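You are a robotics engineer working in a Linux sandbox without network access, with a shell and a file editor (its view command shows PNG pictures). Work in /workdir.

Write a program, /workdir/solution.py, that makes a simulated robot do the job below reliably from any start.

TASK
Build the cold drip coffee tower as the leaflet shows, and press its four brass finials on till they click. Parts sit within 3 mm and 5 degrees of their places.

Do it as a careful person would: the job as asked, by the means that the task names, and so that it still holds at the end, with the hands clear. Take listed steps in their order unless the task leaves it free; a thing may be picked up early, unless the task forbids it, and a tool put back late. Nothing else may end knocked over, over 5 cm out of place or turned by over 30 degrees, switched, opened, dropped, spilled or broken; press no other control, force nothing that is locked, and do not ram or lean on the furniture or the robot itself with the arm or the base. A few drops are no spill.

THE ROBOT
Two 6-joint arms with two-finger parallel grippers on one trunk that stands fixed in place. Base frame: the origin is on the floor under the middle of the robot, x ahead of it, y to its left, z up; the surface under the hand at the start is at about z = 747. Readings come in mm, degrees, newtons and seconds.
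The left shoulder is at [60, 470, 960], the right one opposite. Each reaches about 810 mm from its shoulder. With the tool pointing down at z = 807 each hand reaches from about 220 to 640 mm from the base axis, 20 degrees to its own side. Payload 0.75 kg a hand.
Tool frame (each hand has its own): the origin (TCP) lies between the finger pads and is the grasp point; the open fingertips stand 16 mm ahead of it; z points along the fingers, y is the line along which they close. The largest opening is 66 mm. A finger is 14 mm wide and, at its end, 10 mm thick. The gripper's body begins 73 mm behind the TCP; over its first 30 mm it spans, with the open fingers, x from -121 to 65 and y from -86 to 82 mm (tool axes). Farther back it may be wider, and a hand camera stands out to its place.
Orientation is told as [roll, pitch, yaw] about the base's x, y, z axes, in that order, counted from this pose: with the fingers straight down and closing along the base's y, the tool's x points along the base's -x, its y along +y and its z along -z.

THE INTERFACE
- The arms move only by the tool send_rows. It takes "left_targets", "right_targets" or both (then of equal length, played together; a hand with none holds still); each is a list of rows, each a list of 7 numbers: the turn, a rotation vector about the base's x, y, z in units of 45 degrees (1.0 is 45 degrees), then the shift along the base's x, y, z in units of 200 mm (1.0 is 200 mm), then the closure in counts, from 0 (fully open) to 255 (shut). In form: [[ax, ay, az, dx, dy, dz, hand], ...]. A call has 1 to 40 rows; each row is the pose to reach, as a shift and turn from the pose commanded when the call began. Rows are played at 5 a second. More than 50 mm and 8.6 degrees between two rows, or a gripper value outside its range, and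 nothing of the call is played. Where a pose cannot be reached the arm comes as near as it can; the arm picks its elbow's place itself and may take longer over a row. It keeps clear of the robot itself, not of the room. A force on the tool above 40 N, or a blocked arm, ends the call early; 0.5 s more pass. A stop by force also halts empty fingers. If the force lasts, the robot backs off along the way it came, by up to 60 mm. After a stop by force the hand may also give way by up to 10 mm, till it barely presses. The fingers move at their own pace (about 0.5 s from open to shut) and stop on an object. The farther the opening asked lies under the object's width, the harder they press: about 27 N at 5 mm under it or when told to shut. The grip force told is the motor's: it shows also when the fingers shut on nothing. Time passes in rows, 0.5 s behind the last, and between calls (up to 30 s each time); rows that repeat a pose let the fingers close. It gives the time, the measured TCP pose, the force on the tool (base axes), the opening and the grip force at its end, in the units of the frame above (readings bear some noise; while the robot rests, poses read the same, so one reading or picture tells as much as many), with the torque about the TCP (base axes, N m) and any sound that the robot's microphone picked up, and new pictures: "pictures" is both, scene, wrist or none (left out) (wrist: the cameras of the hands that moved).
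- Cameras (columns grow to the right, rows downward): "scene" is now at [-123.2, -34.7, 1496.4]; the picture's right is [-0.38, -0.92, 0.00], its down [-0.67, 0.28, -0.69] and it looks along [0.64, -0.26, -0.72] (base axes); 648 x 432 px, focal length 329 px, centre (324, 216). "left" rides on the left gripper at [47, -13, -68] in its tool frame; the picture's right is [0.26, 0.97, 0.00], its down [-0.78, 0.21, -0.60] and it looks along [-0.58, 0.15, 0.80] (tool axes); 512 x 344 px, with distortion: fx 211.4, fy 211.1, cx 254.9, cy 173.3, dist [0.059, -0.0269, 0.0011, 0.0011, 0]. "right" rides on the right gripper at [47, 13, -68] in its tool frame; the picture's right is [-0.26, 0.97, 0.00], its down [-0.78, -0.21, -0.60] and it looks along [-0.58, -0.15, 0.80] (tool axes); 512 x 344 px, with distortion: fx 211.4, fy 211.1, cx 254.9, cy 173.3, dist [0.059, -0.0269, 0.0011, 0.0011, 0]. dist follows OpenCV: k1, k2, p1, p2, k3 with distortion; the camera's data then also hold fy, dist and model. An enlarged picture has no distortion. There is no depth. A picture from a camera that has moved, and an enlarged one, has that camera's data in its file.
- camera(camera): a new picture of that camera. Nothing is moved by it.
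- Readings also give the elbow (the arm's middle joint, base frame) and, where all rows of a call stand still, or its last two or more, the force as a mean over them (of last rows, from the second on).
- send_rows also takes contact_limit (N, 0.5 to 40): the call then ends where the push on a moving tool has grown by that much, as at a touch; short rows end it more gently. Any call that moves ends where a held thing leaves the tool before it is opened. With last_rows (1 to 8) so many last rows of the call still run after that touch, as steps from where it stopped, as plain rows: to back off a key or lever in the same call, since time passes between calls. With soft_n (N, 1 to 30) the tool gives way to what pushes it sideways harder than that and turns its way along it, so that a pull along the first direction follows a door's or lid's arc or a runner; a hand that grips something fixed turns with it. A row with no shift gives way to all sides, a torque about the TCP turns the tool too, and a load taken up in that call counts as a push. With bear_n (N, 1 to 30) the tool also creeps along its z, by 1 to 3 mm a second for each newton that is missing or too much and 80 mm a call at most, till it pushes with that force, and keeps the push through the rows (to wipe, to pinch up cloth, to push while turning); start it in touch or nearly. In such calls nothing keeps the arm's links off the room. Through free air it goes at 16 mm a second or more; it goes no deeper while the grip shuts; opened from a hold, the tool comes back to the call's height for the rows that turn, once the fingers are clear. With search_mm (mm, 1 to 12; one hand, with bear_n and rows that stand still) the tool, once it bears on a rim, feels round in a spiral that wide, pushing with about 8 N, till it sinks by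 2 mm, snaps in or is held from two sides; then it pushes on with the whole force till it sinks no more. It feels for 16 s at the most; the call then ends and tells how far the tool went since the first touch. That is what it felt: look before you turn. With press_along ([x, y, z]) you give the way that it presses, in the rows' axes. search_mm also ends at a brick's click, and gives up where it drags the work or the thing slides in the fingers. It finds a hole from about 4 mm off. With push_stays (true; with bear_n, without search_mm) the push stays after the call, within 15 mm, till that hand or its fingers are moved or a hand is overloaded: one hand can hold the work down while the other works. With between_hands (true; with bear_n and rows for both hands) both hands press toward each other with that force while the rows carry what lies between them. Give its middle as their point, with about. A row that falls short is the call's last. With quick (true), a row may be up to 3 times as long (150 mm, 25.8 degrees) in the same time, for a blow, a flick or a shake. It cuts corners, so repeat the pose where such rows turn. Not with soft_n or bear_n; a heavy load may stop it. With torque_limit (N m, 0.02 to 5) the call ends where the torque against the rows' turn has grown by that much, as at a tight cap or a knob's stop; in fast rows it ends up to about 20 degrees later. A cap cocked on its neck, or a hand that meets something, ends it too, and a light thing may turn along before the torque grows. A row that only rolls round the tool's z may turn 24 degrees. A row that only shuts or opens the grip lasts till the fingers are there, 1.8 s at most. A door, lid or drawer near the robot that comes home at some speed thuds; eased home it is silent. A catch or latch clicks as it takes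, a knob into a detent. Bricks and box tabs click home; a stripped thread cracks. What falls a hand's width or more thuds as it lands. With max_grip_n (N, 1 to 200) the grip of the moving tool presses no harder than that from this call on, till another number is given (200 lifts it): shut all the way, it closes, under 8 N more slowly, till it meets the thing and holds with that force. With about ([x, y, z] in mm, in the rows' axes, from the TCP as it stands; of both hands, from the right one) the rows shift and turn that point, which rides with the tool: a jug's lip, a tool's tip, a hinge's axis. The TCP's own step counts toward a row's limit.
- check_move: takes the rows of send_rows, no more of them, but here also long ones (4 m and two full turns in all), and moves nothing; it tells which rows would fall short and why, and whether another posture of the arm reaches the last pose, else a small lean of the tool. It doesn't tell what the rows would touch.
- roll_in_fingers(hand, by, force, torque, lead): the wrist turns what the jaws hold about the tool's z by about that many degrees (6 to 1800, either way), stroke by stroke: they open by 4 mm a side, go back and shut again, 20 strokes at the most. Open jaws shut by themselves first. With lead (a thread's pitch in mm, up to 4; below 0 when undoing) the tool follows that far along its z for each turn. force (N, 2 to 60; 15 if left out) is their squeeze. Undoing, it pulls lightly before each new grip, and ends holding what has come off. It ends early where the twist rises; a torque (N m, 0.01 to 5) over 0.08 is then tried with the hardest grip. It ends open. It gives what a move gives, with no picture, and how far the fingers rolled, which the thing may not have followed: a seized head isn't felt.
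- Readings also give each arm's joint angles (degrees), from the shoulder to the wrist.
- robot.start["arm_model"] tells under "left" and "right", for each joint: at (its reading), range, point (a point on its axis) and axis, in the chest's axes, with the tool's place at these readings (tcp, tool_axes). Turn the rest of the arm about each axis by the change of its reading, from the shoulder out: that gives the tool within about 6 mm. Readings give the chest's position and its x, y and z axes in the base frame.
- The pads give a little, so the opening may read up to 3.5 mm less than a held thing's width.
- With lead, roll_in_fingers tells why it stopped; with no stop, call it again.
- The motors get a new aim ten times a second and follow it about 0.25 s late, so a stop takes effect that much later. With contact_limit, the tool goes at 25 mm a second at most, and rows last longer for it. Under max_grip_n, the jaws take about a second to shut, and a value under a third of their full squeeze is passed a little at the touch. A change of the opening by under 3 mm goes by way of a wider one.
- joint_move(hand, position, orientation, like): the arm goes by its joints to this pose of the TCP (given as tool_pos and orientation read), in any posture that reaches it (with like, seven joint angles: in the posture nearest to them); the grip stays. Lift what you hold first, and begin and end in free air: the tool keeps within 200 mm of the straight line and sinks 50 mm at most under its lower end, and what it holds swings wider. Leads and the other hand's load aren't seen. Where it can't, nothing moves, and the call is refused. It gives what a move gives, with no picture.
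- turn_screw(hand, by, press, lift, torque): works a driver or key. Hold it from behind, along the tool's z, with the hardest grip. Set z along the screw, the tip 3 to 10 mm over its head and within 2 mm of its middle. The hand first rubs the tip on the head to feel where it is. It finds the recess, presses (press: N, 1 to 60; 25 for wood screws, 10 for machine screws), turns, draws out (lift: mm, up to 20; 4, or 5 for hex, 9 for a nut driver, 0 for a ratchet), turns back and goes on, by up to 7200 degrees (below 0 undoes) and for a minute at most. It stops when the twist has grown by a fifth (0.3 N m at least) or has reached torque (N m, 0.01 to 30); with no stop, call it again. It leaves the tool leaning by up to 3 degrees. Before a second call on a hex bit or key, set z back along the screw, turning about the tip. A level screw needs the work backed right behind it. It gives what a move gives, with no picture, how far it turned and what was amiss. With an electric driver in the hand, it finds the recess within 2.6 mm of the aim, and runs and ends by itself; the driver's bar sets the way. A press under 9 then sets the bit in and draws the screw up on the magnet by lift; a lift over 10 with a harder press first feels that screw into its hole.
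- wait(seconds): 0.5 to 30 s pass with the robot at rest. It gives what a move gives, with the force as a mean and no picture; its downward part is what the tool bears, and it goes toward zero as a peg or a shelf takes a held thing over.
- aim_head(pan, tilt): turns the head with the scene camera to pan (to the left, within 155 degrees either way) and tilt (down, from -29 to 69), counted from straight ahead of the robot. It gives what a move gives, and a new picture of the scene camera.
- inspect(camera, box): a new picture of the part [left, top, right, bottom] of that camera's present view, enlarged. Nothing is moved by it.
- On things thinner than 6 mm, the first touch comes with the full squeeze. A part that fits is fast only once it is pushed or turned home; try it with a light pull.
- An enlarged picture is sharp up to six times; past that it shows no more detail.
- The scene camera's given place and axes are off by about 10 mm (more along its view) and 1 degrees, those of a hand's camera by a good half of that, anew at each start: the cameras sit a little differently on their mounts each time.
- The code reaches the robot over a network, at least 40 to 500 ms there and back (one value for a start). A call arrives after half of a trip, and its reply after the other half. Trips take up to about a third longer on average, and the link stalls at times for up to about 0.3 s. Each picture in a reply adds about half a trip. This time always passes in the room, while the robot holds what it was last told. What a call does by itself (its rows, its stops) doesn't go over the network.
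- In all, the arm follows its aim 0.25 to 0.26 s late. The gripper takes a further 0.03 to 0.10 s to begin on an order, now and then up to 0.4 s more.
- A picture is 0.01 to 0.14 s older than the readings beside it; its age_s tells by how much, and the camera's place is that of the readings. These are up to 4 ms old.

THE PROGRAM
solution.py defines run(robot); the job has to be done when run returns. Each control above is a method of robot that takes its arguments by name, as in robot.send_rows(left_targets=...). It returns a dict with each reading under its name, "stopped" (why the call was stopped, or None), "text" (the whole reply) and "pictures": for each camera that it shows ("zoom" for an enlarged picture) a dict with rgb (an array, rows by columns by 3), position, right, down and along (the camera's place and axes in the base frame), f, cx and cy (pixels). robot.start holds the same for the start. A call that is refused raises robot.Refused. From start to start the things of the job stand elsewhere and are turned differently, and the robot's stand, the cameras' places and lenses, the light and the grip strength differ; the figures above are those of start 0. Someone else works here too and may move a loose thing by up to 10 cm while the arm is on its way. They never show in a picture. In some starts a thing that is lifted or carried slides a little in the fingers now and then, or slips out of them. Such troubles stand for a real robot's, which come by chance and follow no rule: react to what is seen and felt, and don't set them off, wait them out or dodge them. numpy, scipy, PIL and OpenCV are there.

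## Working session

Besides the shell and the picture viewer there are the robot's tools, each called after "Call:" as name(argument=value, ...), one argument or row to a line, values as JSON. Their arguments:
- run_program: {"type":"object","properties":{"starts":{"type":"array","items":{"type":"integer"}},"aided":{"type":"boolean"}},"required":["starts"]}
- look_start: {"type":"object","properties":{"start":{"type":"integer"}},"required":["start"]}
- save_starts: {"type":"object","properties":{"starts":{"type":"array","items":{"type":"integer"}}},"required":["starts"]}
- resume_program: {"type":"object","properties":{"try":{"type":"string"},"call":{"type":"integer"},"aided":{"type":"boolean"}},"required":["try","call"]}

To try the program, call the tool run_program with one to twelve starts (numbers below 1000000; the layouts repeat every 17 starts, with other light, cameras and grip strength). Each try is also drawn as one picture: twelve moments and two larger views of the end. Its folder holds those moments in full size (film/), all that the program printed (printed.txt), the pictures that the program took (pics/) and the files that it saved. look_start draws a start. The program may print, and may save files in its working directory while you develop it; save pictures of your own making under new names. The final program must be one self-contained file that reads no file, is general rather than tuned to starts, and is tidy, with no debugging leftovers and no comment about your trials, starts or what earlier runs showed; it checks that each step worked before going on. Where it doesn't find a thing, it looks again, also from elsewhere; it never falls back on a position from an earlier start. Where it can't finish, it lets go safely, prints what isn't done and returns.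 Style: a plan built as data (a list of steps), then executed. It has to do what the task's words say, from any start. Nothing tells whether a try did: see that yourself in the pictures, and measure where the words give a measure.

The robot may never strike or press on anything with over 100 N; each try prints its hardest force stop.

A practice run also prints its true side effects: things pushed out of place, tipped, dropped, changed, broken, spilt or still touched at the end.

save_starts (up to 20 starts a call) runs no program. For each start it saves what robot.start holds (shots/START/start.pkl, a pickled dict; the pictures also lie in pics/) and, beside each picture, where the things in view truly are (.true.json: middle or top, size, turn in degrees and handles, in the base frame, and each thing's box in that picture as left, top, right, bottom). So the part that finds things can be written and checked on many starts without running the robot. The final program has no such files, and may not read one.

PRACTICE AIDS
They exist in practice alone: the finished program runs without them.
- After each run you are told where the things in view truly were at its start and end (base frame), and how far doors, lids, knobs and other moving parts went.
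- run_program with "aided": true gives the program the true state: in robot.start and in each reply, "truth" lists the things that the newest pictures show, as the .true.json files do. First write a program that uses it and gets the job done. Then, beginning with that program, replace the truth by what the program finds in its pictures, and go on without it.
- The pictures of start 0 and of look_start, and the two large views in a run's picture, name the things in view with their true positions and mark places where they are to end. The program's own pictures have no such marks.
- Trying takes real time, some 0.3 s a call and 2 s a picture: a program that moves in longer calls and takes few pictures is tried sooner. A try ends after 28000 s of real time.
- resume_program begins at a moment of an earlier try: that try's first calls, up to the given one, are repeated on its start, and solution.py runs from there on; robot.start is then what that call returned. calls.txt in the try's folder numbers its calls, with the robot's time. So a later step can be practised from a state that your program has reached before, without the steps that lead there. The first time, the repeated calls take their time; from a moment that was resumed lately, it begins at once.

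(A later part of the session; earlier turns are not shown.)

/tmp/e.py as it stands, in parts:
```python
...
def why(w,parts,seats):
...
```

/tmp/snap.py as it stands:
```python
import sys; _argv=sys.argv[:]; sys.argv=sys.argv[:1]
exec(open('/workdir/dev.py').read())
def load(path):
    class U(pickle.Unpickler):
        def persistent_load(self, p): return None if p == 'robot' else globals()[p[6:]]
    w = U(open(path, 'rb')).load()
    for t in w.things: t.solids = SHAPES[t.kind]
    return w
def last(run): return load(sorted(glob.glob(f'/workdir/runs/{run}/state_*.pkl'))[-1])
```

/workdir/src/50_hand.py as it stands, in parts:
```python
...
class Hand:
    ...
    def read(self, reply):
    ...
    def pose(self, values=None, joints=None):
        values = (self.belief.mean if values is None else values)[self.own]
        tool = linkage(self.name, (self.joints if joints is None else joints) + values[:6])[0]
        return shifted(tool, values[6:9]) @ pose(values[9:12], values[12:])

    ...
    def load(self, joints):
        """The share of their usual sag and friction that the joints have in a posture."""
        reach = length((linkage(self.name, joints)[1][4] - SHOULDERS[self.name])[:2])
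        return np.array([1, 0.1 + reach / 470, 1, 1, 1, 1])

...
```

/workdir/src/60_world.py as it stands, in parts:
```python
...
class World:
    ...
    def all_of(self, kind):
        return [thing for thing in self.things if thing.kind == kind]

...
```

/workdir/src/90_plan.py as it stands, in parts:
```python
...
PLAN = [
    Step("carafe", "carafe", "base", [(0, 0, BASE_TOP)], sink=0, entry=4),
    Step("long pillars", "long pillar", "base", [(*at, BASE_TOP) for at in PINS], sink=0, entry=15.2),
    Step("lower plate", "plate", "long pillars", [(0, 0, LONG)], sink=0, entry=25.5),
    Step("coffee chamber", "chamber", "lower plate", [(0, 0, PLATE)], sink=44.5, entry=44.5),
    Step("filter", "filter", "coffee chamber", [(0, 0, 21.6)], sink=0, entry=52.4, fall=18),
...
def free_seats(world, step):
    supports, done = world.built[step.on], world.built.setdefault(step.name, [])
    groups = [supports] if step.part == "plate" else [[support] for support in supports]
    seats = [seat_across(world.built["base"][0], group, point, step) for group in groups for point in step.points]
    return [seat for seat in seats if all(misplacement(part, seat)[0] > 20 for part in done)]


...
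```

```bash
cd /workdir; sed -n '/>> pick carafe/,/Setback in bring/p' runs/026_start133/log.txt | cut -c1-220; echo; grep -n ">> bring finial" runs/026_start135/log.txt | head -3; awk '/>> bring finial/{c++} c>=1' runs/026_start135/log.txt | cut -c1-200 | grep -vE "^\s+\[" | head -90
```

```text
>> pick carafe right tilt 35 h 56 jaw 60 cost 13.2 at [ 718.7 -275.3  747. ] (cpu 104)
#38 t112 send r x3 p[ 234.7 -253.1  959. ] F[ 0.9  2.  -1.1] g59.8 0.0  
#39 t118 send r x24 p[ 716.1 -278.2  849.9] F[4.6 0.6 4.4] g59.8 0.0  
  [40] right f211: caraf 0.64/4.8/0.1
#41 t120 send r x8 p[ 714.  -277.6  827.7] F[25.3  4.  -3.3] g59.8 0.1  
#42 t122 send r x4 p[ 713.7 -277.2  828.3] F[ 2.1  0.8 -5.2] g59.8 0.1  
#43 t123 send r x4 p[ 713.7 -277.   829.3] F[ 3.9  0.4 -5.5] g59.8 0.1  
  [44] right f211: caraf 0.68/0.2/0.1
#45 t126 send r x8 p[ 714.1 -276.1  822.8] F[7.  0.6 3. ] g59.8 0.1  
  [46] right f211: caraf 0.69/0.2/0.1
#47 t127 send r x4 p[ 713.6 -276.   820.2] F[-0.5  0.1  2.9] g59.8 0.1  
#48 t128 send r x4 p[ 713.1 -277.1  817.6] F[-22.3  -4.5   2. ] g59.8 0.1  
#49 t130 send r x7 p[ 712.  -277.4  814.6] F[ 5.6  0.7 -4.4] g59.8 0.0  
#50 t132 send r x5 p[ 717.  -275.4  827.1] F[-4.7 -1.2 -4.6] g59.8 0.0  
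#51 t134 send r x4 p[ 718.8 -274.4  833. ] F[-15.   -2.4  -1.9] g59.8 0.0  
!! Setback in pick the fingers can't get at the carafe
!! Setback in bring the fingers can't get at the carafe

720:>> bring finials (cpu 426)
728:>> bring finials (cpu 435)
736:>> bring finials (cpu 442)
>> bring finials (cpu 426)
>> pick finial left tilt 50 h 3 jaw 33.4 cost 6.8 at [454.6 400.8 747. ] (cpu 434)
#607 t1208 send l x3 p[540.8  37.7 989.4] F[-2.4  2.8  0.5] g33.0 0.0  
#608 t1214 send l x29 p[472.5 395.3 949.6] F[0.2 1.4 4.6] g33.0 0.1  
#609 t1219 send l x22 p[ 498.4  390.  1075.9] F[ 2.2  0.6 -5.5] g33.0 0.2  
!! Setback in pick something is in the way of the left arm
!! Setback in bring something is in the way of the left arm
#610 t1222 wait  
>> bring finials (cpu 435)
>> pick finial left tilt 50 h 3 jaw 33.4 cost 6.9 at [432.8 347.4 747. ] (cpu 442)
#611 t1230 send l x3 p[ 498.7  390.  1080.8] F[ 3.3 -0.4 -2.9] g33.0 0.1  
#612 t1235 send l x17 p[451.  335.6 941.1] F[ 8.1 -4.6 -1.6] g33.0 0.1  
#613 t1240 send l x21 p[ 476.1  327.7 1068.5] F[ 0.8 -0.2 -5.8] g33.0 0.1  
!! Setback in pick something is in the way of the left arm
!! Setback in bring something is in the way of the left arm
#614 t1242 wait  
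>> bring finials (cpu 442)
>> pick finial left tilt 50 h 3 jaw 33.4 cost 7.0 at [361.2  55.5 747.3] (cpu 449)
#615 t1250 send l x3 p[ 476.7  327.9 1071.6] F[ 3.8 -0.7 -2. ] g33.0 0.0  
#616 t1255 send l x22 p[375.5  48.2 948.8] F[-0.5  1.8  1.4] g33.0 0.0  
#617 t1260 send l x22 p[ 397.8   35.4 1070.2] F[-1.  -1.4 -4.7] g33.0 0.0  
!! Setback in pick something is in the way of the left arm
!! Setback in bring something is in the way of the left arm
#618 t1263 wait  
>> bring finials (cpu 449)
>> pick finial left tilt 50 h 3 jaw 33.4 cost 7.3 at [585.6 352.4 747.1] (cpu 456)
#619 t1271 send l x3 p[ 398.4   35.8 1074.7] F[ 2.5 -3.5 -1.6] g33.0 0.2  
#620 t1277 send l x24 p[602.4 348.6 946.5] F[ 0.6 -0.9  4.1] g33.0 0.0  
#621 t1282 send l x22 p[ 628.7  341.4 1068.7] F[-0.6 -0.5 -4.8] g33.0 0.1  
!! Setback in pick something is in the way of the left arm
!! Setback in bring something is in the way of the left arm
#622 t1285 wait  
>> bring finials (cpu 457)
>> pick finial left tilt 50 h 3 jaw 33.4 cost 8.9 at [454.6 400.8 747. ] (cpu 466)
#623 t1295 send l x3 p[ 629.1  341.4 1073.5] F[ 2.1 -0.7 -2.3] g33.0 0.0  
#624 t1300 send l x20 p[471.6 395.6 949. ] F[-0.1  0.9  4.8] g33.0 0.0  
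#625 t1305 send l x22 p[ 497.2  389.6 1075. ] F[ 1.2  0.  -5.3] g33.0 0.1  
!! Setback in pick something is in the way of the left arm
!! Setback in bring something is in the way of the left arm
#626 t1308 wait  
>> bring finials (cpu 466)
>> pick finial left tilt 50 h 3 jaw 33.4 cost 8.9 at [432.8 347.4 747. ] (cpu 474)
#627 t1317 send l x3 p[ 497.6  389.5 1079.9] F[ 2.6 -0.3 -2. ] g33.0 0.2  
#628 t1321 send l x17 p[451.1 335.8 941.7] F[ 8.5 -5.7 -1.8] g33.0 0.1  
#629 t1326 send l x21 p[ 476.5  328.6 1068.2] F[ 1.7 -0.1 -5.3] g33.0 0.0  
!! Setback in pick something is in the way of the left arm
!! Setback in bring something is in the way of the left arm
#630 t1329 wait  
>> bring finials (cpu 474)
>> pick finial left tilt 50 h 3 jaw 33.4 cost 9.0 at [361.2  55.5 747.3] (cpu 481)
#631 t1337 send l x3 p[ 476.4  328.2 1072.3] F[ 2.2 -0.9 -2.5] g33.0 0.1  
#632 t1342 send l x22 p[374.9  47.3 949.3] F[ 0.7 -0.1  3.1] g33.0 0.1  
#633 t1347 send l x22 p[ 397.7   35.  1071.2] F[-0.9 -2.1 -5.1] g33.0 0.1  
!! Setback in pick something is in the way of the left arm
!! Setback in bring something is in the way of the left arm
#634 t1350 wait  
>> bring finials (cpu 481)
>> pick finial left tilt 50 h 3 jaw 33.4 cost 9.3 at [585.6 352.4 747.1] (cpu 489)
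#635 t1358 send l x3 p[ 398.4   35.1 1075.7] F[ 1.3 -3.2 -2. ] g33.0 0.0  
#636 t1364 send l x24 p[602.5 348.  947.7] F[-0.3 -1.4  4. ] g33.0 0.1  
#637 t1369 send l x22 p[ 627.9  340.1 1070.5] F[-1.7 -0.5 -4.5] g33.0 0.1  
!! Setback in pick something is in the way of the left arm
!! Setback in bring something is in the way of the left arm
#638 t1372 wait  
>> bring finials (cpu 489)
#639 t1387 send l x19 p[ 355.   198.3 1216. ] F[ 7.4 -6.   5.9] g33.0 0.0  
#640 t1391 send l x21 p[ 366.9  195.5 1348.8] F[-2.1  0.1 -3.7] g33.0 0.1  
!! Setback in bring something is in the way of the left arm
#641 t1393 wait  
>> bring finials (cpu 499)
#642 t1405 send l x21 p[ 367.8  195.  1348.8] F[-0.3  0.  -0.5] g33.0 0.1  
#643 t1406 send l x37 p[ 367.9  195.  1348.7] F[-1.5  0.4  0.6] g33.0 0.1  
!! Setback in bring something is in the way of the left arm
#644 t1409 wait  
>> bring finials (cpu 510)
#645 t1422 send l x19 p[ 340.2  200.3 1073.4] F[ 7.2 -4.8  3.6] g33.0 0.1  
#646 t1424 send l x3 p[ 340.1  200.5 1072.9] F[ 6.  -4.7  0.3] g66.0 0.0  
>> pick finial right tilt 54 h 5 jaw 33.4 cost 10.7 at [361.2  55.5 747.3] (cpu 519)
#647 t1425 send r x3 p[ 322.5 -220.5 1072.9] F[1.9 1.9 2.1] g33.8 0.0  
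#648 t1429 send r x18 p[358.6  51.9 811.4] F[-4.4 -6.8  3.4] g33.8 0.0  
#650 t1433 send r x9 p[357.5  49.7 785.9] F[0.2 2.  3.9] g33.8 0.1  
#651 t1435 send r x4 p[357.9  49.6 786.7] F[2.6 3.9 1.8] g33.8 0.1  
#652 t1436 send r x4 p[357.3  49.5 786.3] F[2.3 2.2 2.2] g33.8 0.0  
#653 t1438 send r x4 p[357.   49.4 785.9] F[1.6 1.6 2.3] g33.8 0.1  
#654 t1440 send r x6 p[356.6  47.1 783.4] F[ 4.9  8.4 -7.1] g33.8 0.1  
#656 t1442 send r x5 p[356.3  47.6 784.3] F[ 4.1  6.8 -6.1] g33.8 0.0  
#657 t1443 send r x4 p[355.8  46.4 783.2] F[ 4.2  6.7 -7.3] g33.8 0.0  
#658 t1445 send r x5 p[356.4  46.9 784.6] F[ 0.5  1.4 -5.3] g33.8 0.0  
#659 t1446 send r x4 p[357.1  48.3 787.1] F[ 2.7  4.5 -5.2] g33.8 0.0  
#660 t1448 send r x8 p[358.6  51.  776.1] F[-5.1 -7.6  5.6] g33.8 0.1  
```

```bash
cd /workdir; cat /tmp/m.py /tmp/mp.py ov.py
```

```text
exec(open('/tmp/snap.py').read())
D=pickle.load(open(f'/workdir/runs/{_argv[1]}/moves.pkl','rb'))
for d in D:
    if int(_argv[2])<=d['n']<=int(_argv[3]):
        print(d['n'],d['hand'][0],'cmd',d['cs'][-1].round(1),'q',d['q'].round(1),'diff',(d['q']-d['cs'][-1]).round(1),'T',d['T'])
import sys,glob,cv2,numpy as np
d=sys.argv[1]; W=int(sys.argv[2]); ims=[]
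for n in sys.argv[3:]:
    f=(glob.glob(f'/workdir/runs/{d}/film/{n[1:]}_*') if n[0]=='f' else glob.glob(f'/workdir/runs/{d}/pics/{int(n):03d}_*.png'))[0]
    im=cv2.resize(cv2.imread(f),(W,W*2//3),interpolation=cv2.INTER_AREA); cv2.putText(im,f.split('/')[-1][:-4],(4,16),0,.55,(0,255,255),2); ims.append(im)
c=max(1,1320//W)
while len(ims)%c: ims.append(ims[0]*0)
cv2.imwrite('/workdir/pics/ov.jpg',np.vstack([np.hstack(ims[i:i+c]) for i in range(0,len(ims),c)]),[1,90])
import sys,glob,cv2,numpy as np
d=sys.argv[1]; ims=[]; W=int(sys.argv[2])
for n in sys.argv[3:]:
    f=glob.glob(f'runs/{d}/ov/{int(n):04d}_*')[0]; im=cv2.imread(f); im=cv2.resize(im,(W,W*2//3),interpolation=cv2.INTER_AREA); cv2.putText(im,f.split('/')[-1][:-4],(4,16),0,.55,(0,255,255),2); ims.append(im)
c=max(1,1320//W)
while len(ims)%c: ims.append(ims[0]*0)
cv2.imwrite('pics/ov.jpg',np.vstack([np.hstack(ims[i:i+c]) for i in range(0,len(ims),c)]),[1,90])
```

```bash
cd /workdir; python3 /tmp/m.py 026_start135 600 672; echo; python3 /tmp/m.py 026_start133 37 53; grep -n "^60[6-9]\|^61[0-3]" runs/026_start135/calls.txt | cut -c1-300
```

```text
601 l cmd [-47.1  44.2  42.1  18.8  66.4 -37.6] q [-47.   44.8  44.3  18.8  64.7 -38.5] diff [ 0.1  0.6  2.1  0.  -1.7 -0.9] T [0.34, 0.13, 0.12]
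603 l cmd [-47.1  46.4  33.3  17.5  73.7 -34.5] q [-47.   45.4  38.   17.2  71.2 -35.9] diff [ 0.1 -0.9  4.7 -0.3 -2.6 -1.4] T [-0.12, -0.16, 0.01]
608 l cmd [ -9.4  17.9 145.4  -1.4 -34.9   4.3] q [ -9.4  -7.4 136.  -16.7   0.5  19. ] diff [ -0.  -25.3  -9.4 -15.3  35.4  14.6] T [0.02, 0.22, -0.05]
609 l cmd [ -9.4  -7.6 134.5 -16.5   1.5  20.2] q [ -9.4 -12.8 113.4  -2.2  30.7   4.9] diff [  0.   -5.2 -21.   14.3  29.3 -15.3] T [-0.07, -0.16, -0.01]
612 l cmd [-17.3  17.4 146.9   1.8 -35.9   3.1] q [-16.8  -6.9 137.  -74.    2.6  78.6] diff [  0.6 -24.3  -9.8 -75.8  38.5  75.5] T [0.09, -0.06, 0.07]
613 l cmd [-16.9  -7.2 135.5 -73.7   3.6  79.6] q [-16.4 -13.2 114.8  -9.4  30.9  13.6] diff [  0.5  -6.  -20.7  64.2  27.3 -66. ] T [-0.13, -0.17, 0.03]
616 l cmd [-52.2  28.4 119.8  15.  -20.2  -6.2] q [-50.1  11.8 111.3 -47.8  10.3  56.1] diff [  2.1 -16.6  -8.5 -62.9  30.5  62.3] T [0.07, 0.22, -0.11]
617 l cmd [-50.2  11.4 109.7 -47.6  11.3  57.3] q [-48.4   8.7  89.1 -18.3  36.3  25.7] diff [  1.8  -2.7 -20.6  29.3  24.9 -31.6] T [-0.06, -0.18, 0.05]
620 l cmd [-13.2  30.5 115.1 -12.1 -17.4  12.2] q [-12.9  15.5 105.9  13.9   8.6 -13.6] diff [  0.3 -15.1  -9.2  26.   26.  -25.8] T [0.04, 0.21, 0.05]
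621 l cmd [-12.8  15.1 104.4  14.2   9.6 -12.6] q [-12.7  13.4  82.9   2.4  35.8  -1.2] diff [  0.1  -1.7 -21.5 -11.8  26.2  11.3] T [0.05, -0.19, 0.05]
624 l cmd [ -9.6  17.9 145.4  -1.5 -34.9   4.2] q [ -9.5  -7.5 136.2 -11.6   0.4  13.7] diff [  0.1 -25.4  -9.2 -10.1  35.2   9.5] T [0.03, 0.17, -0.04]
625 l cmd [ -9.5  -7.7 134.6 -11.3   1.4  14.7] q [ -9.4 -13.  113.8  -2.5  30.6   5.1] diff [  0.1  -5.3 -20.9   8.7  29.3  -9.6] T [-0.04, -0.23, 0.02]
628 l cmd [-17.3  17.4 146.9   1.8 -35.9   3.1] q [-16.9  -7.  136.8 -65.3   2.6  70.1] diff [  0.5 -24.4 -10.  -67.1  38.5  67. ] T [0.11, -0.12, 0.12]
629 l cmd [-16.9  -7.3 135.3 -65.    3.6  71.1] q [-16.4 -13.  114.6  -8.6  31.2  13.2] diff [  0.5  -5.8 -20.7  56.3  27.6 -57.9] T [-0.12, -0.14, 0.03]
632 l cmd [-52.2  28.4 119.8  15.  -20.2  -6.2] q [-50.   11.8 111.3 -50.7  10.7  58.8] diff [  2.2 -16.6  -8.5 -65.7  30.9  65. ] T [0.11, 0.15, -0.2]
633 l cmd [-50.   11.5 109.7 -50.4  11.7  59.9] q [-48.2   8.7  89.  -19.1  36.4  26.4] diff [  1.8  -2.7 -20.7  31.3  24.7 -33.5] T [-0.08, -0.24, 0.03]
636 l cmd [-13.2  30.5 115.1 -12.1 -17.4  12.2] q [-12.9  15.4 105.8  13.7   8.7 -13.4] diff [  0.2 -15.1  -9.3  25.7  26.1 -25.6] T [0.16, 0.24, 0.02]
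637 l cmd [-12.9  15.  104.3  14.    9.7 -12.4] q [-12.7  13.3  82.7   1.4  36.2  -0.4] diff [  0.2  -1.8 -21.6 -12.6  26.4  12. ] T [0.0, -0.2, -0.02]
639 l cmd [-44.9 -23.6 117.5   0.1  42.8   1.3] q [-41.9 -14.5  84.3  -3.1  69.1   3.8] diff [  3.    9.2 -33.2  -3.2  26.3   2.5] T [-0.15, -0.12, -0.02]
640 l cmd [-42.  -15.5  82.8  -2.8  70.3   5. ] q [-40.1  14.7  13.2  -5.2 110.8   3. ] diff [  1.9  30.2 -69.6  -2.3  40.5  -2. ] T [-0.12, -0.16, 0.03]
642 l cmd [-44.9 -23.6 117.5   0.4  42.2   0.9] q [-40.   15.1  12.4  -5.3 111.    2.9] diff [   4.9   38.8 -105.1   -5.7   68.8    2. ] T [-0.01, -0.04, 0.04]
643 l cmd [-40.1  14.   10.9  -4.9 112.    3.9] q [-40.   15.2  12.4  -5.3 111.    2.9] diff [ 0.1  1.1  1.5 -0.3 -1.  -1. ] T [-0.03, -0.06, 0.07]
645 l cmd [-44.9 -23.6 117.5   0.4  42.2   0.9] q [-44.4 -19.6 116.5  -0.7  42.1   1. ] diff [ 0.5  4.1 -1.  -1.1 -0.1  0.1] T [0.14, 0.13, -0.01]
648 r cmd [ 60.8  38.8  97.8   2.5 -13.9  -4.2] q [ 60.6  39.8  97.7   1.9 -12.7  -3.4] diff [-0.2  1.  -0.1 -0.6  1.3  0.9] T [-0.23, 0.08, 0.03]
650 r cmd [ 60.5  42.1  98.5   1.9 -17.2  -3.6] q [ 60.5  43.1  97.8   0.8 -16.3  -2.5] diff [-0.   1.  -0.8 -1.   1.   1.2] T [-0.19, 0.14, -0.06]
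651 r cmd [ 60.8  41.9  98.7   1.9 -18.   -3.7] q [ 60.5  43.1  98.1   1.2 -17.2  -2.7] diff [-0.3  1.1 -0.6 -0.8  0.8  1. ] T [-0.21, 0.11, 0.01]
652 r cmd [ 60.8  41.9  98.8   2.1 -18.   -3.8] q [ 60.6  43.1  98.1   1.3 -17.3  -2.8] diff [-0.2  1.2 -0.7 -0.8  0.8  1. ] T [-0.24, 0.07, 0.05]
653 r cmd [ 60.7  42.   98.9   2.2 -18.1  -4. ] q [ 60.6  43.1  98.2   1.3 -17.2  -2.8] diff [-0.2  1.2 -0.7 -0.8  0.9  1.2] T [-0.15, 0.13, -0.02]
654 r cmd [ 60.7  40.   99.    2.3 -17.   -4.2] q [ 60.6  43.1  98.3   1.8 -16.6  -3.7] diff [-0.2  3.1 -0.7 -0.5  0.4  0.5] T [0.15, -0.11, 0.05]
656 r cmd [ 60.7  39.8  99.    2.2 -17.5  -4. ] q [ 60.6  43.1  98.4   1.3 -16.9  -3. ] diff [-0.2  3.2 -0.6 -0.9  0.6  1. ] T [-0.19, 0.14, -0.02]
657 r cmd [ 60.7  39.7  99.    2.3 -17.   -4.1] q [ 60.6  43.   98.4   1.6 -16.3  -3.3] diff [-0.2  3.3 -0.6 -0.7  0.6  0.8] T [0.13, -0.07, 0.0]
658 r cmd [ 60.7  39.6  98.7   2.3 -17.6  -4. ] q [ 60.6  42.9  98.4   1.8 -16.7  -3.7] diff [-0.2  3.3 -0.3 -0.5  0.9  0.4] T [-0.18, 0.13, -0.03]
659 r cmd [ 60.7  39.5  98.7   2.2 -17.7  -4. ] q [ 60.6  42.8  98.4   1.7 -17.1  -3.6] diff [-0.2  3.4 -0.4 -0.5  0.6  0.5] T [-0.17, 0.14, -0.01]
660 r cmd [ 60.7  43.9  97.2   2.2 -19.2  -4. ] q [ 60.6  44.9  97.2   2.1 -18.3  -3.9] diff [-0.1  1.  -0.  -0.1  1.   0.1] T [-0.18, 0.11, -0.04]
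662 r cmd [ 60.8  44.5  98.3   1.9 -19.7  -3.7] q [ 60.7  45.6  97.6   0.7 -19.1  -2.6] diff [-0.1  1.  -0.7 -1.2  0.5  1.1] T [-0.11, 0.13, -0.02]
663 r cmd [ 60.6  44.   98.3   2.4 -19.3  -4.2] q [ 60.6  45.6  97.7   1.8 -19.   -3.7] diff [ 0.   1.5 -0.6 -0.6  0.3  0.5] T [0.16, -0.11, -0.01]
664 r cmd [ 60.7  43.9  98.    2.3 -19.4  -4.3] q [ 60.6  45.5  97.7   2.  -18.6  -3.9] diff [-0.1  1.6 -0.3 -0.3  0.8  0.4] T [0.19, -0.09, -0.04]
666 r cmd [ 60.6  33.8 100.    1.7 -12.2  -3.9] q [ 60.5  37.1  99.4   1.7 -11.7  -3.8] diff [-0.1  3.4 -0.6 -0.   0.4  0.2] T [0.15, -0.1, 0.04]
668 r cmd [ 41.   44.2  40.7  16.6  36.2 -21.7] q [ 41.   48.   40.2  16.9  37.  -22.1] diff [-0.   3.9 -0.5  0.3  0.7 -0.4] T [-0.2, 0.11, 0.05]
672 r cmd [ 41.2  47.9  40.5  16.   36.3 -21.3] q [ 41.1  49.1  40.5  16.1  36.8 -21.5] diff [-0.2  1.2  0.   0.2  0.5 -0.2] T [0.01, 0.02, 0.0]

39 r cmd [  9.6  61.5  35.2  24.8  58.6 -47.1] q [  9.6  62.5  34.1  24.   59.4 -46.6] diff [-0.   1.  -1.1 -0.7  0.8  0.5] T [-0.11, 0.19, 0.08]
41 r cmd [  9.8  58.9  38.8  26.   54.9 -49.1] q [  9.7  62.   39.   25.7  55.  -48.9] diff [-0.1  3.1  0.1 -0.3  0.1  0.2] T [-0.11, 0.24, 0.09]
42 r cmd [  9.8  58.7  38.8  26.1  54.8 -49.1] q [  9.7  62.   38.9  25.7  55.2 -48.9] diff [-0.1  3.3  0.1 -0.3  0.3  0.1] T [0.02, -0.22, -0.07]
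43 r cmd [  9.8  58.6  38.7  26.   54.9 -49. ] q [  9.7  61.9  38.9  25.7  55.2 -48.9] diff [-0.1  3.3  0.2 -0.3  0.3  0.1] T [0.04, -0.2, -0.07]
45 r cmd [  9.8  62.1  38.7  26.2  54.3 -49.4] q [  9.8  62.2  39.6  26.1  53.9 -49.4] diff [-0.1  0.1  1.  -0.1 -0.4 -0. ] T [-0.09, 0.21, 0.11]
47 r cmd [  9.6  62.5  38.1  26.2  54.6 -49.5] q [  9.8  62.4  39.6  26.2  53.9 -49.7] diff [ 0.2 -0.1  1.5  0.  -0.7 -0.3] T [-0.11, 0.13, 0.07]
48 r cmd [  9.6  62.6  37.9  25.9  54.7 -49.3] q [  9.7  63.1  38.6  25.8  54.9 -49.5] diff [ 0.1  0.5  0.7 -0.1  0.2 -0.2] T [0.08, -0.21, -0.1]
49 r cmd [  9.6  59.5  38.9  26.3  54.2 -49.3] q [  9.7  62.8  39.8  26.2  54.  -49.5] diff [ 0.   3.3  0.9 -0.2 -0.2 -0.2] T [-0.05, 0.08, 0.04]
50 r cmd [  9.8  59.5  37.9  26.   54.6 -49.3] q [  9.8  62.8  37.5  25.5  55.  -48.9] diff [ 0.   3.4 -0.4 -0.5  0.4  0.4] T [-0.05, -0.1, -0.04]
51 r cmd [  9.8  60.5  36.9  25.7  55.  -48.8] q [  9.8  62.8  36.5  25.5  55.5 -48.8] diff [ 0.   2.4 -0.4 -0.2  0.6  0. ] T [0.09, -0.25, -0.08]
53 r cmd [  9.9  57.5  31.2  23.8  61.5 -45.3] q [  9.8  60.4  32.   23.8  61.7 -45.4] diff [-0.   2.9  0.8 -0.   0.3 -0.1] T [0.13, -0.15, -0.11]
606:606 1196.0 s camera
607:607 1208.1 s send_rows
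608:608 1213.9 s send_rows
609:609 1218.9 s send_rows
610:610 1221.6 s wait
611:611 1230.5 s send_rows
612:612 1234.7 s send_rows
613:613 1239.5 s send_rows
```

```bash
cd /workdir; cat > /tmp/a.py <<'E'
src=open('/tmp/e.py').read().split("if __name__")[0]; exec(src)
for f in ('state_0037','state_0053'):
    w=load(f'/workdir/runs/026_start133/{f}.pkl'); w.failures=[]
    parts=w.all_of('carafe'); seats=free_seats(w,PLAN[0])
    print(parts[0].pose()[:3,3], w.belief.mean[w.hands['right'].own])
    for t in w.things: print('  ',t.kind,t.pose()[:3,3].round(),end=';')
    print()
    why(w,parts,seats)
E
python3 /tmp/a.py; python3 /tmp/mp.py 026_start133 660 0 f03; ls runs/026_start133/film runs/026_start133/pics | head -70
```

```text
[ 718.74 -275.28  746.99] [ 0.48  0.03 -0.61  0.92 -0.33 -1.69  1.4   1.54  0.94 -0.07  0.15 -0.1  -0.02 -0.02  0.03]
   base [425. -33. 747.];   stand [ 462. -284.  747.];   jar [ 463. -285.  773.];   needle [ 470. -347.  752.];   rails [453. 190. 747.];   plate [373. 188. 761.];   plate [534. 192. 761.];   rack [ 583. -282.  747.];   long pillar [ 608. -207.  756.];   long pillar [ 608. -257.  757.];   long pillar [ 610. -307.  757.];   long pillar [ 610. -357.  757.];   short pillar [ 555. -208.  756.];   short pillar [ 557. -258.  757.];   short pillar [ 558. -308.  757.];   short pillar [ 559. -358.  757.];   carafe [ 719. -275.  747.];   chamber [576. -41. 748.];   lid [ 342. -250.  747.];   filter [ 575. -441.  747.];   finial [534. 353. 747.];   finial [480. 309. 747.];   finial [356.  94. 747.];   finial [589. 365. 747.];   leaflet [686. 209. 747.];
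     right [ 719. -275.] [425. -33.] 20 -S -S -S -S xS xS xS xS xS xS xx xx
     right [ 719. -275.] [425. -33.] 30 -S -S -S -S xS xS xS xS xS xS xS xx
     right [ 719. -275.] [425. -33.] 56 -S -S -S -S xS PS xS xS xS xS xS xS
[ 717.22 -273.48  747.47] [ 0.48  0.52 -0.97  1.   -0.39 -1.65  1.4   1.54  0.86 -0.02 -0.11  0.15  0.01 -0.01 -0.01]
   base [425. -31. 747.];   stand [ 462. -283.  747.];   jar [ 463. -283.  773.];   needle [ 470. -345.  752.];   rails [455. 192. 747.];   plate [375. 190. 761.];   plate [535. 194. 761.];   rack [ 583. -281.  746.];   long pillar [ 608. -205.  756.];   long pillar [ 608. -255.  756.];   long pillar [ 609. -305.  756.];   long pillar [ 610. -355.  756.];   short pillar [ 556. -206.  756.];   short pillar [ 557. -256.  756.];   short pillar [ 558. -306.  756.];   short pillar [ 558. -356.  756.];   carafe [ 717. -273.  747.];   chamber [577. -39. 747.];   lid [ 343. -248.  747.];   filter [ 574. -439.  747.];   finial [535. 355. 747.];   finial [481. 310. 747.];   finial [357.  96. 747.];   finial [590. 366. 747.];   leaflet [686. 209. 747.];
     right [ 717. -273.] [426. -31.] 20 -S -S -S -S xS xS xS xS xS xS xx xx
     right [ 717. -273.] [426. -31.] 30 -S -S -S -S xS xS xS xS xS xS xS xx
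     right [ 717. -273.] [426. -31.] 56 -S -S -S -S xS xS xS xS xS xS xS xS
runs/026_start133/film:
00_0s.png
01_8s.png
02_47s.png
03_65s.png
04_77s.png
05_112s.png
06_127s.png
07_172s.png
08_237s.png
09_335s.png
10_400s.png
11_440s.png

runs/026_start133/pics:
000_left.json
000_left.png
000_right.json
000_right.png
000_scene.json
000_scene.png
006_scene.json
006_scene.png
007_zoom.json
007_zoom.png
008_zoom.json
008_zoom.png
009_zoom.json
009_zoom.png
010_zoom.json
010_zoom.png
014_left.json
014_left.png
016_left.json
016_left.png
018_left.json
018_left.png
019_left.json
019_left.png
022_left.json
022_left.png
025_left.json
025_left.png
028_left.json
028_left.png
032_right.json
032_right.png
034_right.json
034_right.png
036_right.json
036_right.png
038_right.json
038_right.png
040_right.json
040_right.png
043_right.json
043_right.png
046_right.json
046_right.png
050_right.json
050_right.png
055_right.json
055_right.png
057_right.json
057_right.png
```

View /workdir/runs/026_start133/film.png

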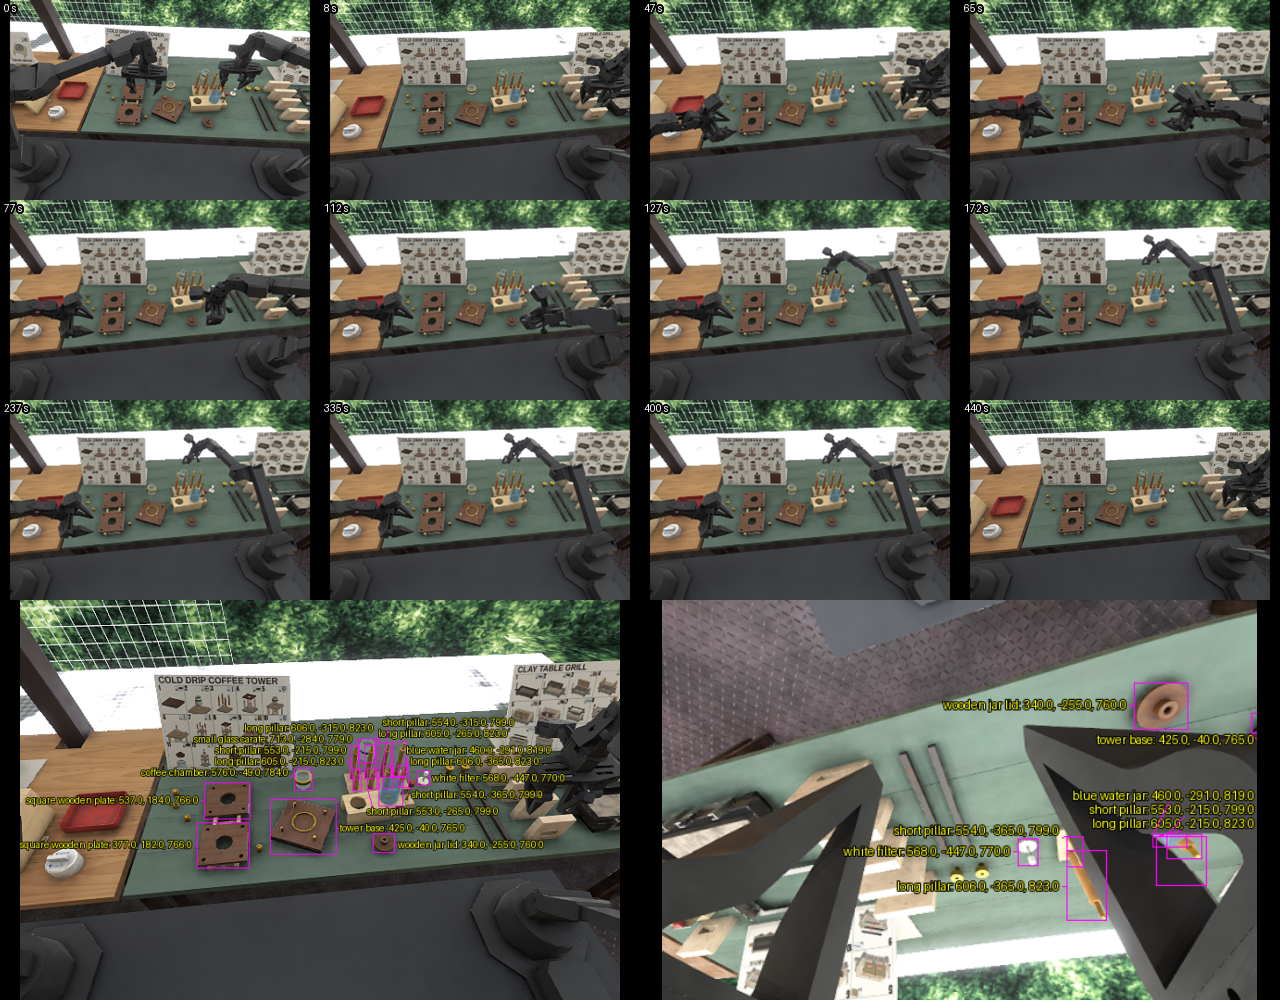

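```bash
cd /workdir; for s in 148 127 152; do echo "== $s"; grep -nE "chamb|>> pick" runs/026_start$s/log.txt | sed -E 's/(\[[0-9]+\] [a-z]+ f[0-9]+:).*(chamb [0-9.\/-]+).*/\1 \2/' | cut -c1-130 | awk '/find_again chamber/{print; exit} {print}' | tail -12; done
```

```text
== 148
228:  [204] left f763: chamb 0.85/0.0/0.0
229:  [205] scene f1854: chamb 0.57/0.0/0.0
230:  [206] right f211: chamb 0.63/0.0/0.0
233:>> pick long pillar right tilt 35 h 81 jaw 33 cost 2.6 at [ 672.7 -170.3  757. ] (cpu 161)
276:>> pick plate left tilt 10 h -3 jaw 58 cost 1.1 at [435.  241.7 760.6] (cpu 170)
320:>> bring coffee chamber (cpu 179)
321:>> pick chamber left tilt 41 h 60 jaw 60 cost 3.8 at [559.1  57.8 747.2] (cpu 183)
324:  [283] left f211: chamb 0.03/0.0/0.0
325:  [284] left f211: chamb 0.03/0.0/0.0
326:!! Setback in pick the chamber is not where it was
327:!! Setback in bring the chamber is not where it was
329:>> find_again chamber (cpu 183)
== 127
275:>> pick long pillar right tilt 28 h 81 jaw 33 cost 2.0 at [ 647.3 -225.3  757.8] (cpu 172)
278:  [235] right f211: chamb 0.01/0.0/0.0
323:>> pick plate left tilt 0 h -3 jaw 58 cost 1.2 at [449.5 250.  759.8] (cpu 180)
344:>> pick plate left tilt 0 h -3 jaw 58 cost 1.2 at [450.4 250.2 760.2] (cpu 245)
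373:>> pick plate left tilt 0 h -3 jaw 58 cost 1.2 at [448.3 251.1 760. ] (cpu 310)
421:>> bring coffee chamber (cpu 321)
424:>> pick chamber right tilt 41 h 60 jaw 60 cost 2.6 at [637.9 -58.3 747.2] (cpu 322)
427:  [356] right f211: chamb 0.02/0.0/0.0
428:  [357] right f211: chamb 0.01/0.0/0.0
429:!! Setback in pick the chamber is not where it was
430:!! Setback in bring the chamber is not where it was
432:>> find_again chamber (cpu 322)
== 152
86:>> pick long pillar right tilt 46 h 81 jaw 33 cost 3.6 at [ 667.  -191.2  756.6] (cpu 109)
130:>> pick long pillar right tilt 35 h 81 jaw 33 cost 2.3 at [ 662.  -290.5  756.4] (cpu 122)
175:>> pick long pillar right tilt 35 h 81 jaw 33 cost 2.2 at [ 664.9 -240.6  756.6] (cpu 133)
220:>> pick long pillar right tilt 35 h 81 jaw 33 cost 2.5 at [ 669.3 -142.2  756.5] (cpu 144)
268:>> pick plate left tilt 28 h -3 jaw 58 cost 2.7 at [544.1 209.1 761.3] (cpu 152)
317:>> bring coffee chamber (cpu 161)
320:>> pick chamber right tilt 35 h 60 jaw 60 cost 3.1 at [ 561.  -371.1  747. ] (cpu 161)
323:  [279] right f211: chamb 0.01/0.0/0.0
324:  [280] right f211: chamb 0.01/0.0/0.0
325:!! Setback in pick the chamber is not where it was
326:!! Setback in bring the chamber is not where it was
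328:>> find_again chamber (cpu 162)
```

```bash
cd /workdir; grep -nE "chamb|>> p" runs/026_start127/log.txt | sed -E 's/(\[[0-9]+\] [a-z]+ f[0-9]+:).*(chamb [0-9.\/-]+).*/\1 \2/' | cut -c1-130 | head -50; sed -n 225,282p runs/026_start127/log.txt | cut -c1-150
```

```text
22:  [19] left f211: chamb 0.67/0.3/0.0
24:  [21] left f211: chamb 0.51/0.3/0.0
26:  [23] left f211: chamb 0.53/0.2/0.0
35:  [35] right f211: chamb 0.87/0.4/0.1
37:  [37] right f211: chamb 0.60/0.2/0.0
39:>> pick finial left tilt 50 h 3 jaw 33.4 cost 9.1 at [626.3  10.8 747.2] (cpu 86)
42:  [40] left f211: chamb 0.08/0.0/0.0
57:>> place finial seat [320.  -51.8 747. ] (cpu 87)
79:>> pick carafe right tilt 28 h 30 jaw 66.0 cost 4.7 at [ 390.5 -196.7  747.6] (cpu 126)
93:>> place carafe seat [442.8  69.2 767. ] (cpu 127)
129:>> pick long pillar right tilt 46 h 81 jaw 33 cost 3.8 at [ 645.9 -176.   756.7] (cpu 139)
142:>> place long pillar seat [476.2 127.1 766.9] (cpu 140)
177:>> pick long pillar right tilt 35 h 81 jaw 33 cost 2.2 at [ 650.1 -325.5  757. ] (cpu 152)
191:>> place long pillar seat [500.2  33.5 767. ] (cpu 153)
225:>> pick long pillar right tilt 28 h 81 jaw 33 cost 2.1 at [ 648.7 -274.4  757.6] (cpu 162)
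241:>> place long pillar seat [383.7 102.5 766.7] (cpu 163)
275:>> pick long pillar right tilt 28 h 81 jaw 33 cost 2.0 at [ 647.3 -225.3  757.8] (cpu 172)
278:  [235] right f211: chamb 0.01/0.0/0.0
289:>> place long pillar seat [407.7   9.2 766.6] (cpu 172)
323:>> pick plate left tilt 0 h -3 jaw 58 cost 1.2 at [449.5 250.  759.8] (cpu 180)
344:>> pick plate left tilt 0 h -3 jaw 58 cost 1.2 at [450.4 250.2 760.2] (cpu 245)
373:>> pick plate left tilt 0 h -3 jaw 58 cost 1.2 at [448.3 251.1 760. ] (cpu 310)
386:>> place plate seat [442.   67.8 872.3] (cpu 311)
421:>> bring coffee chamber (cpu 321)
424:>> pick chamber right tilt 41 h 60 jaw 60 cost 2.6 at [637.9 -58.3 747.2] (cpu 322)
427:  [356] right f211: chamb 0.02/0.0/0.0
428:  [357] right f211: chamb 0.01/0.0/0.0
429:!! Setback in pick the chamber is not where it was
430:!! Setback in bring the chamber is not where it was
432:>> find_again chamber (cpu 322)
436:  [359] right f211: chamb 0.56/3.5/6.4
437:>> bring coffee chamber (cpu 370)
438:>> move_closer chamber (cpu 370)
439:!! Setback in move_closer no way was found to grasp the chamber
440:!! Setback in bring no way was found to grasp the chamber
442:>> bring coffee chamber (cpu 374)
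443:>> move_closer chamber (cpu 374)
444:!! Setback in move_closer no way was found to grasp the chamber
445:!! Setback in bring no way was found to grasp the chamber
447:>> bring coffee chamber (cpu 378)
448:>> move_closer chamber (cpu 378)
449:!! Setback in move_closer no way was found to grasp the chamber
450:!! Setback in bring no way was found to grasp the chamber
452:>> bring coffee chamber (cpu 382)
453:>> move_closer chamber (cpu 382)
454:!! Setback in move_closer no way was found to grasp the chamber
455:!! Setback in bring no way was found to grasp the chamber
457:>> bring coffee chamber (cpu 386)
458:>> move_closer chamber (cpu 386)
459:!! Setback in move_closer no way was found to grasp the chamber
>> pick long pillar right tilt 28 h 81 jaw 33 cost 2.1 at [ 648.7 -274.4  757.6] (cpu 162)
#190 t492 send r x3 p[499.8  34.  943.9] F[ 3.6  2.8 -4.5] g32.2 0.1  
#191 t496 send r x17 p[ 647.  -274.4  933.9] F[15.9  5.1  0.6] g32.2 0.1  
  [192] right f211: rack 0.82/1.3/0.1 long 0.72/1.2/0.1 long 0.65/0.7/0.4
#193 t501 send r x11 p[ 647.6 -274.2  910.7] F[2.  0.9 3.3] g32.2 0.1  
  [194] right f211: long 0.65/0.5/0.1
#195 t505 send r x11 p[ 647.5 -275.2  862.1] F[2.1 0.2 4.2] g32.2 0.1  
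  [196] right f211: long 0.63/1.0/0.3
#197 t507 send r x4 p[ 647.9 -275.5  858.4] F[ 3.  -0.7  3.7] g32.2 0.1  
#198 t509 send r x4 p[ 647.4 -276.   855.8] F[ 1.1 -0.2  2.7] g32.2 0.0  
#199 t511 send r x7 p[ 646.2 -275.7  855.3] F[ 8.   2.5 -5.9] g32.2 0.0  
#200 t514 send r x7 p[ 647.9 -274.8  857.2] F[-9.2 -2.3  1.9] g32.2 0.1  
#201 t516 send r x4 p[ 648.2 -275.   858.2] F[-5.7 -1.9  0.1] g32.2 0.0  
#202 t518 send r x8 p[ 648.3 -274.4  858.2] F[1.2 0.4 2.1] g17.4 31.0  
#203 t522 send r x13 p[ 647.9 -274.3  918.1] F[ 0.3  0.  -6.4] g17.4 31.1  
  [204] right f211: long 0.57/1.9/1.1
>> place long pillar seat [383.7 102.5 766.7] (cpu 163)
#205 t532 send r x40 p[ 374.3   88.4 1018.7] F[2.5 3.2 4.8] g17.4 31.0  
#206 t536 send r x13 p[383.3 102.2 902. ] F[1.2 2.  3.1] g17.4 30.7  
  [207] left f389: base 0.51/0.0/0.0 caraf 0.83/0.0/0.0 long 0.60/0.0/0.0 long 0.51/2.6/0.4
  [208] scene f1172: base 0.58/0.0/0.0 caraf 0.90/0.0/0.0 long 0.61/3.3/0.8
  [209] right f211: base 0.68/1.1/0.2 caraf 0.70/0.4/0.1 long 0.60/0.1/0.1 long 0.40/0.7/0.3
  == held long pillar q0.62 part-seat [-0.8  1.4 35.1] lean 0.8 corr [-1.4  0.2  0.1 -0.4  0.5 -0. ]
#210 t542 send r x6 p[382.1 100.9 885.3] F[-2.8 -5.9  1.7] g17.4 31.4  
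#211 t545 send r x9 p[383.1 103.6 890.8] F[ 2.8  6.  -4. ] g17.4 31.2  
#212 t547 send r x5 p[383.4 102.9 891. ] F[10.  16.3  0.1] g17.4 30.5  
  [213] left f405: base 0.50/0.0/0.0 caraf 0.82/0.0/0.0 long 0.61/0.0/0.0 long 0.52/0.4/0.3
  [214] scene f1223: base 0.56/0.0/0.0 caraf 0.88/0.0/0.0 long 0.53/0.4/0.3
  [215] right f211: base 0.70/0.5/0.1 caraf 0.73/0.3/0.0 long 0.64/0.0/0.0 long 0.45/0.3/0.1
  == held long pillar q0.54 part-seat [ 0.9  0.5 24.5] lean 0.4 corr [-1.2 -0.2 -0.1 -0.3  0.4 -0.1]
#216 t552 send r x5 p[383.9 101.5 887. ] F[ 8.6 13.9  0.1] g17.4 30.6  
#217 t554 send r x4 p[383.9 101.6 887.4] F[-0.3 -1.8 -2.7] g17.4 31.3  
#218 t556 send r x4 p[381.8 102.4 887.6] F[-0.7 -2.2 -3.9] g17.4 31.0  
#219 t558 send r x6 p[383.2 101.8 886.3] F[ -6.5 -11.3   0.6] g17.4 31.0  
#220 t560 send r x4 p[383.8 102.3 884.4] F[ -9.5 -16.6  -0.9] g17.4 30.8  
#221 t562 send r x7 p[383.5 103.  871.1] F[2.2 2.5 4. ] g17.4 30.9  
#222 t564 send r x4 p[383.5 102.5 869. ] F[6.6 9.5 1.9] g17.4 30.7  
#223 t566 send r x6 p[383.4 102.8 866.3] F[-0.9 -2.3  4.7] g17.4 30.8  
  [224] left f444: base 0.51/0.1/0.1 caraf 0.83/0.1/0.0 long 0.62/0.1/0.0 long 0.60/1.4/0.7
  [225] scene f1350: base 0.51/0.1/0.0 caraf 0.72/0.1/0.1 long 0.41/0.4/0.1
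  [226] right f211: base 0.77/0.5/0.1 caraf 0.70/0.1/0.0 long 0.64/0.3/0.1 long 0.47/0.8/0.4
  == held long pillar q0.60 part-seat [-0.9  0.4 -0.4] lean 0.2 corr [-1.1 -1.5 -0.  -1.   0.4 -0. ]
#227 t572 send r x5 p[383.  103.4 866.5] F[-3.5 -6.4 -0.8] g17.4 31.3  
#228 t574 send r x3 p[382.6 103.2 866.8] F[ -7.1 -11.6  -1.3] g32.4 0.0  
#229 t578 send r x15 p[381.4 103.7 940.1] F[ 0.6  3.3 -4.4] g32.4 0.1  
  [230] left f568: base 0.51/0.2/0.0 caraf 0.82/0.1/0.1 long 0.62/0.2/0.0 long 0.69/1.3/0.9
  [231] scene f1562: base 0.54/0.1/0.0 caraf 0.78/0.1/0.1 long 0.46/0.5/0.2
  [232] right f211: base 0.62/1.2/0.2 caraf 0.67/0.4/0.0 long 0.66/0.1/0.1 long 0.62/2.2/0.2
  == FREE long pillar q0.67 part-seat [-1.1  0.8 -0.7] lean 0.5 corr [-1.3 -0.2 -0.7 -0.2  0.6 -0.1]
>> bring long pillars (cpu 169)
>> pick long pillar right tilt 28 h 81 jaw 33 cost 2.0 at [ 647.3 -225.3  757.8] (cpu 172)
#233 t585 send r x3 p[382.5 103.9 945. ] F[ 2.9  4.8 -2.7] g32.4 0.2  
#234 t590 send r x19 p[ 646.8 -225.2  936.5] F[ 5.4  2.5 -4.3] g32.4 0.0  
  [235] right f211: chamb 0.01/0.0/0.0 long 0.67/1.3/0.1
#236 t594 send r x12 p[ 646.4 -226.   911.5] F[2.9 0.1 3.3] g32.4 0.0  
#237 t596 send r x4 p[ 645.7 -225.4  909.2] F[-3.8 -3.3  1.3] g32.4 0.1  
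  [238] right f211: long 0.70/0.6/0.1
#239 t600 send r x10 p[ 645.8 -225.1  862.7] F[2.7 1.  4.7] g32.4 0.1  
```

```bash
cd /workdir; grep -E "search" runs/026_start130/log.txt | cut -c1-170; echo; cat runs/026_start131/printed.txt | uniq -c; awk '/find_again finial/{c++} c==1' runs/026_start131/log.txt | cut -c1-170 | head -50
```

```text
  search scene 0.11[892. 539.] 0.10[481. -11.] 0.07[930. 466.] 0.07[894. 638.] 0.06[846.  91.]
  search scene 0.78[ 474. -249.] 0.14[ 429. -237.] 0.08[ 606. -240.] 0.08[ 537. -297.] 0.06[695.  67.]
  search scene 0.64[478. 233.] 0.17[636. 206.] 0.16[398. 252.] 0.13[272. 515.] 0.11[333. 515.]
  search scene 0.82[ 587. -221.] 0.50[ 587. -171.] 0.48[ 587. -271.] 0.27[ 586. -321.] 0.18[ 543. -183.]
  search scene 0.90[ 433. -425.] 0.12[921. 458.] 0.10[915.  17.] 0.08[890. 246.] 0.07[776. -14.]
  search scene 0.31[ 711. -168.] 0.18[ 666. -171.] 0.08[ 625. -160.] 0.08[470.   7.] 0.06[ 623. -209.]
  search scene 0.64[ 667. -384.] 0.26[610. 261.] 0.24[452. 294.] 0.20[516. 282.] 0.15[781. 176.]
  search scene 0.93[ 343. -115.] 0.28[746. 385.] 0.28[856. 415.] 0.14[479. 219.] 0.01[523. 194.]
  search scene 0.76[332. 115.] 0.76[357. 395.] 0.75[322.  57.] 0.75[293. 229.] 0.55[ 635. -557.]
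  search scene 0.63[693. 187.] 0.38[683. 126.] 0.31[713. 305.] 0.27[705. 240.] 0.24[725. 368.]
  search scene 0.09[471.  -3.] 0.07[ 662. -224.] 0.07[910. 580.] 0.06[909. 486.] 0.04[924. 538.]
  search scene 0.33[ 710. -165.] 0.14[ 663. -173.] 0.12[ 419. -405.] 0.08[469.   9.] 0.05[ 600. -222.]
  search scene 0.03[746. 396.] 0.03[274. 313.] 0.02[406. 337.] 0.02[280. 384.] 0.02[789. 339.]
  search scene 0.35[ 710. -170.] 0.19[ 665. -173.] 0.07[469.   4.] 0.07[ 623. -161.] 0.05[ 623. -261.]
  search scene 0.82[481.   5.] 0.06[910. 557.] 0.05[911. 477.] 0.04[376. 531.] 0.03[ 508. -257.]
  search scene 0.34[ 710. -168.] 0.17[ 665. -174.] 0.09[ 622. -160.] 0.07[468.   5.] 0.04[ 601. -273.]

      1 TEST DROP long pillar [ 668. -177.  813.]
      1 Setback: test drop.
      1 The long pillar has slipped out.
      1 TEST DROP finial [300. 138. 807.]
      1 Setback: test drop.
      1 The finial has slipped out.
     12 Setback: the finial can't be found.
      1 Giving up, as there were too many setbacks. Not done: finials, water jar, lid, needle.
      1 calls 781 t 2240.0 cpu 906 MB 210
>> find_again finial (cpu 324)
  search left 0.75[300. 138.] 0.00[434.  28.] 0.00[421.  28.] 0.00[401.  18.] 0.00[377.  24.]
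  search left 0.46[300. 140.] 0.44[299. 137.] 0.00[425.  22.] 0.00[432.  10.] 0.00[427.  22.]
#590 t1303 send l x26 p[ 229.9  497.7 1030.7] F[6.1 0.3 1.4] g0.0 26.0  
#591 t1307 send r x15 p[ 230.3 -497.5 1030.7] F[-4.6  2.  -6. ] g65.9 0.0  
  search scene 0.74[299. 138.] 0.72[302. 211.] 0.55[285. 306.] 0.00[390.   0.] 0.00[399. -18.]
  search scene 0.50[282. 304.] 0.49[300. 210.] 0.48[285. 306.] 0.45[303. 211.] 0.43[300. 138.]
#593 t1318 aim_  
  search scene 0.77[299. 138.] 0.76[302. 211.] 0.52[285. 306.] 0.00[695.  77.] 0.00[513. -16.]
  search scene 0.55[286. 306.] 0.55[303. 211.] 0.53[283. 304.] 0.53[299. 209.] 0.50[300. 138.]
#598 t1342 send l x17 p[ 277.2  172.  1036.6] F[-3.3  6.5 -2.6] g0.0 25.9  
  search left 0.67[303. 210.] 0.63[300. 136.] 0.16[405. -21.] 0.00[409.  -2.] 0.00[393. -84.]
  search left 0.40[303. 210.] 0.40[300. 137.] 0.32[304. 210.] 0.30[300. 138.] 0.28[300. 210.]
#600 t1358 send l x18 p[ 229.3  498.  1029.9] F[6.7 0.1 2. ] g0.0 25.6  
#601 t1364 send r x23 p[ 256.7   26.5 1031.8] F[ -6.2 -16.   -6.9] g65.9 0.1  
  search right 0.73[287. 303.] 0.72[304. 210.] 0.66[301. 138.] 0.00[510.  50.] 0.00[515. -14.]
  search right 0.79[286. 302.] 0.73[302. 207.] 0.71[303. 210.] 0.63[285. 302.] 0.51[300. 139.]
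#603 t1381 send r x24 p[ 230.1 -499.  1030.9] F[ 7.6 -0.3  3.7] g65.9 0.0  
!! Setback in find_again the finial can't be found
#604 t1383 wait  
```

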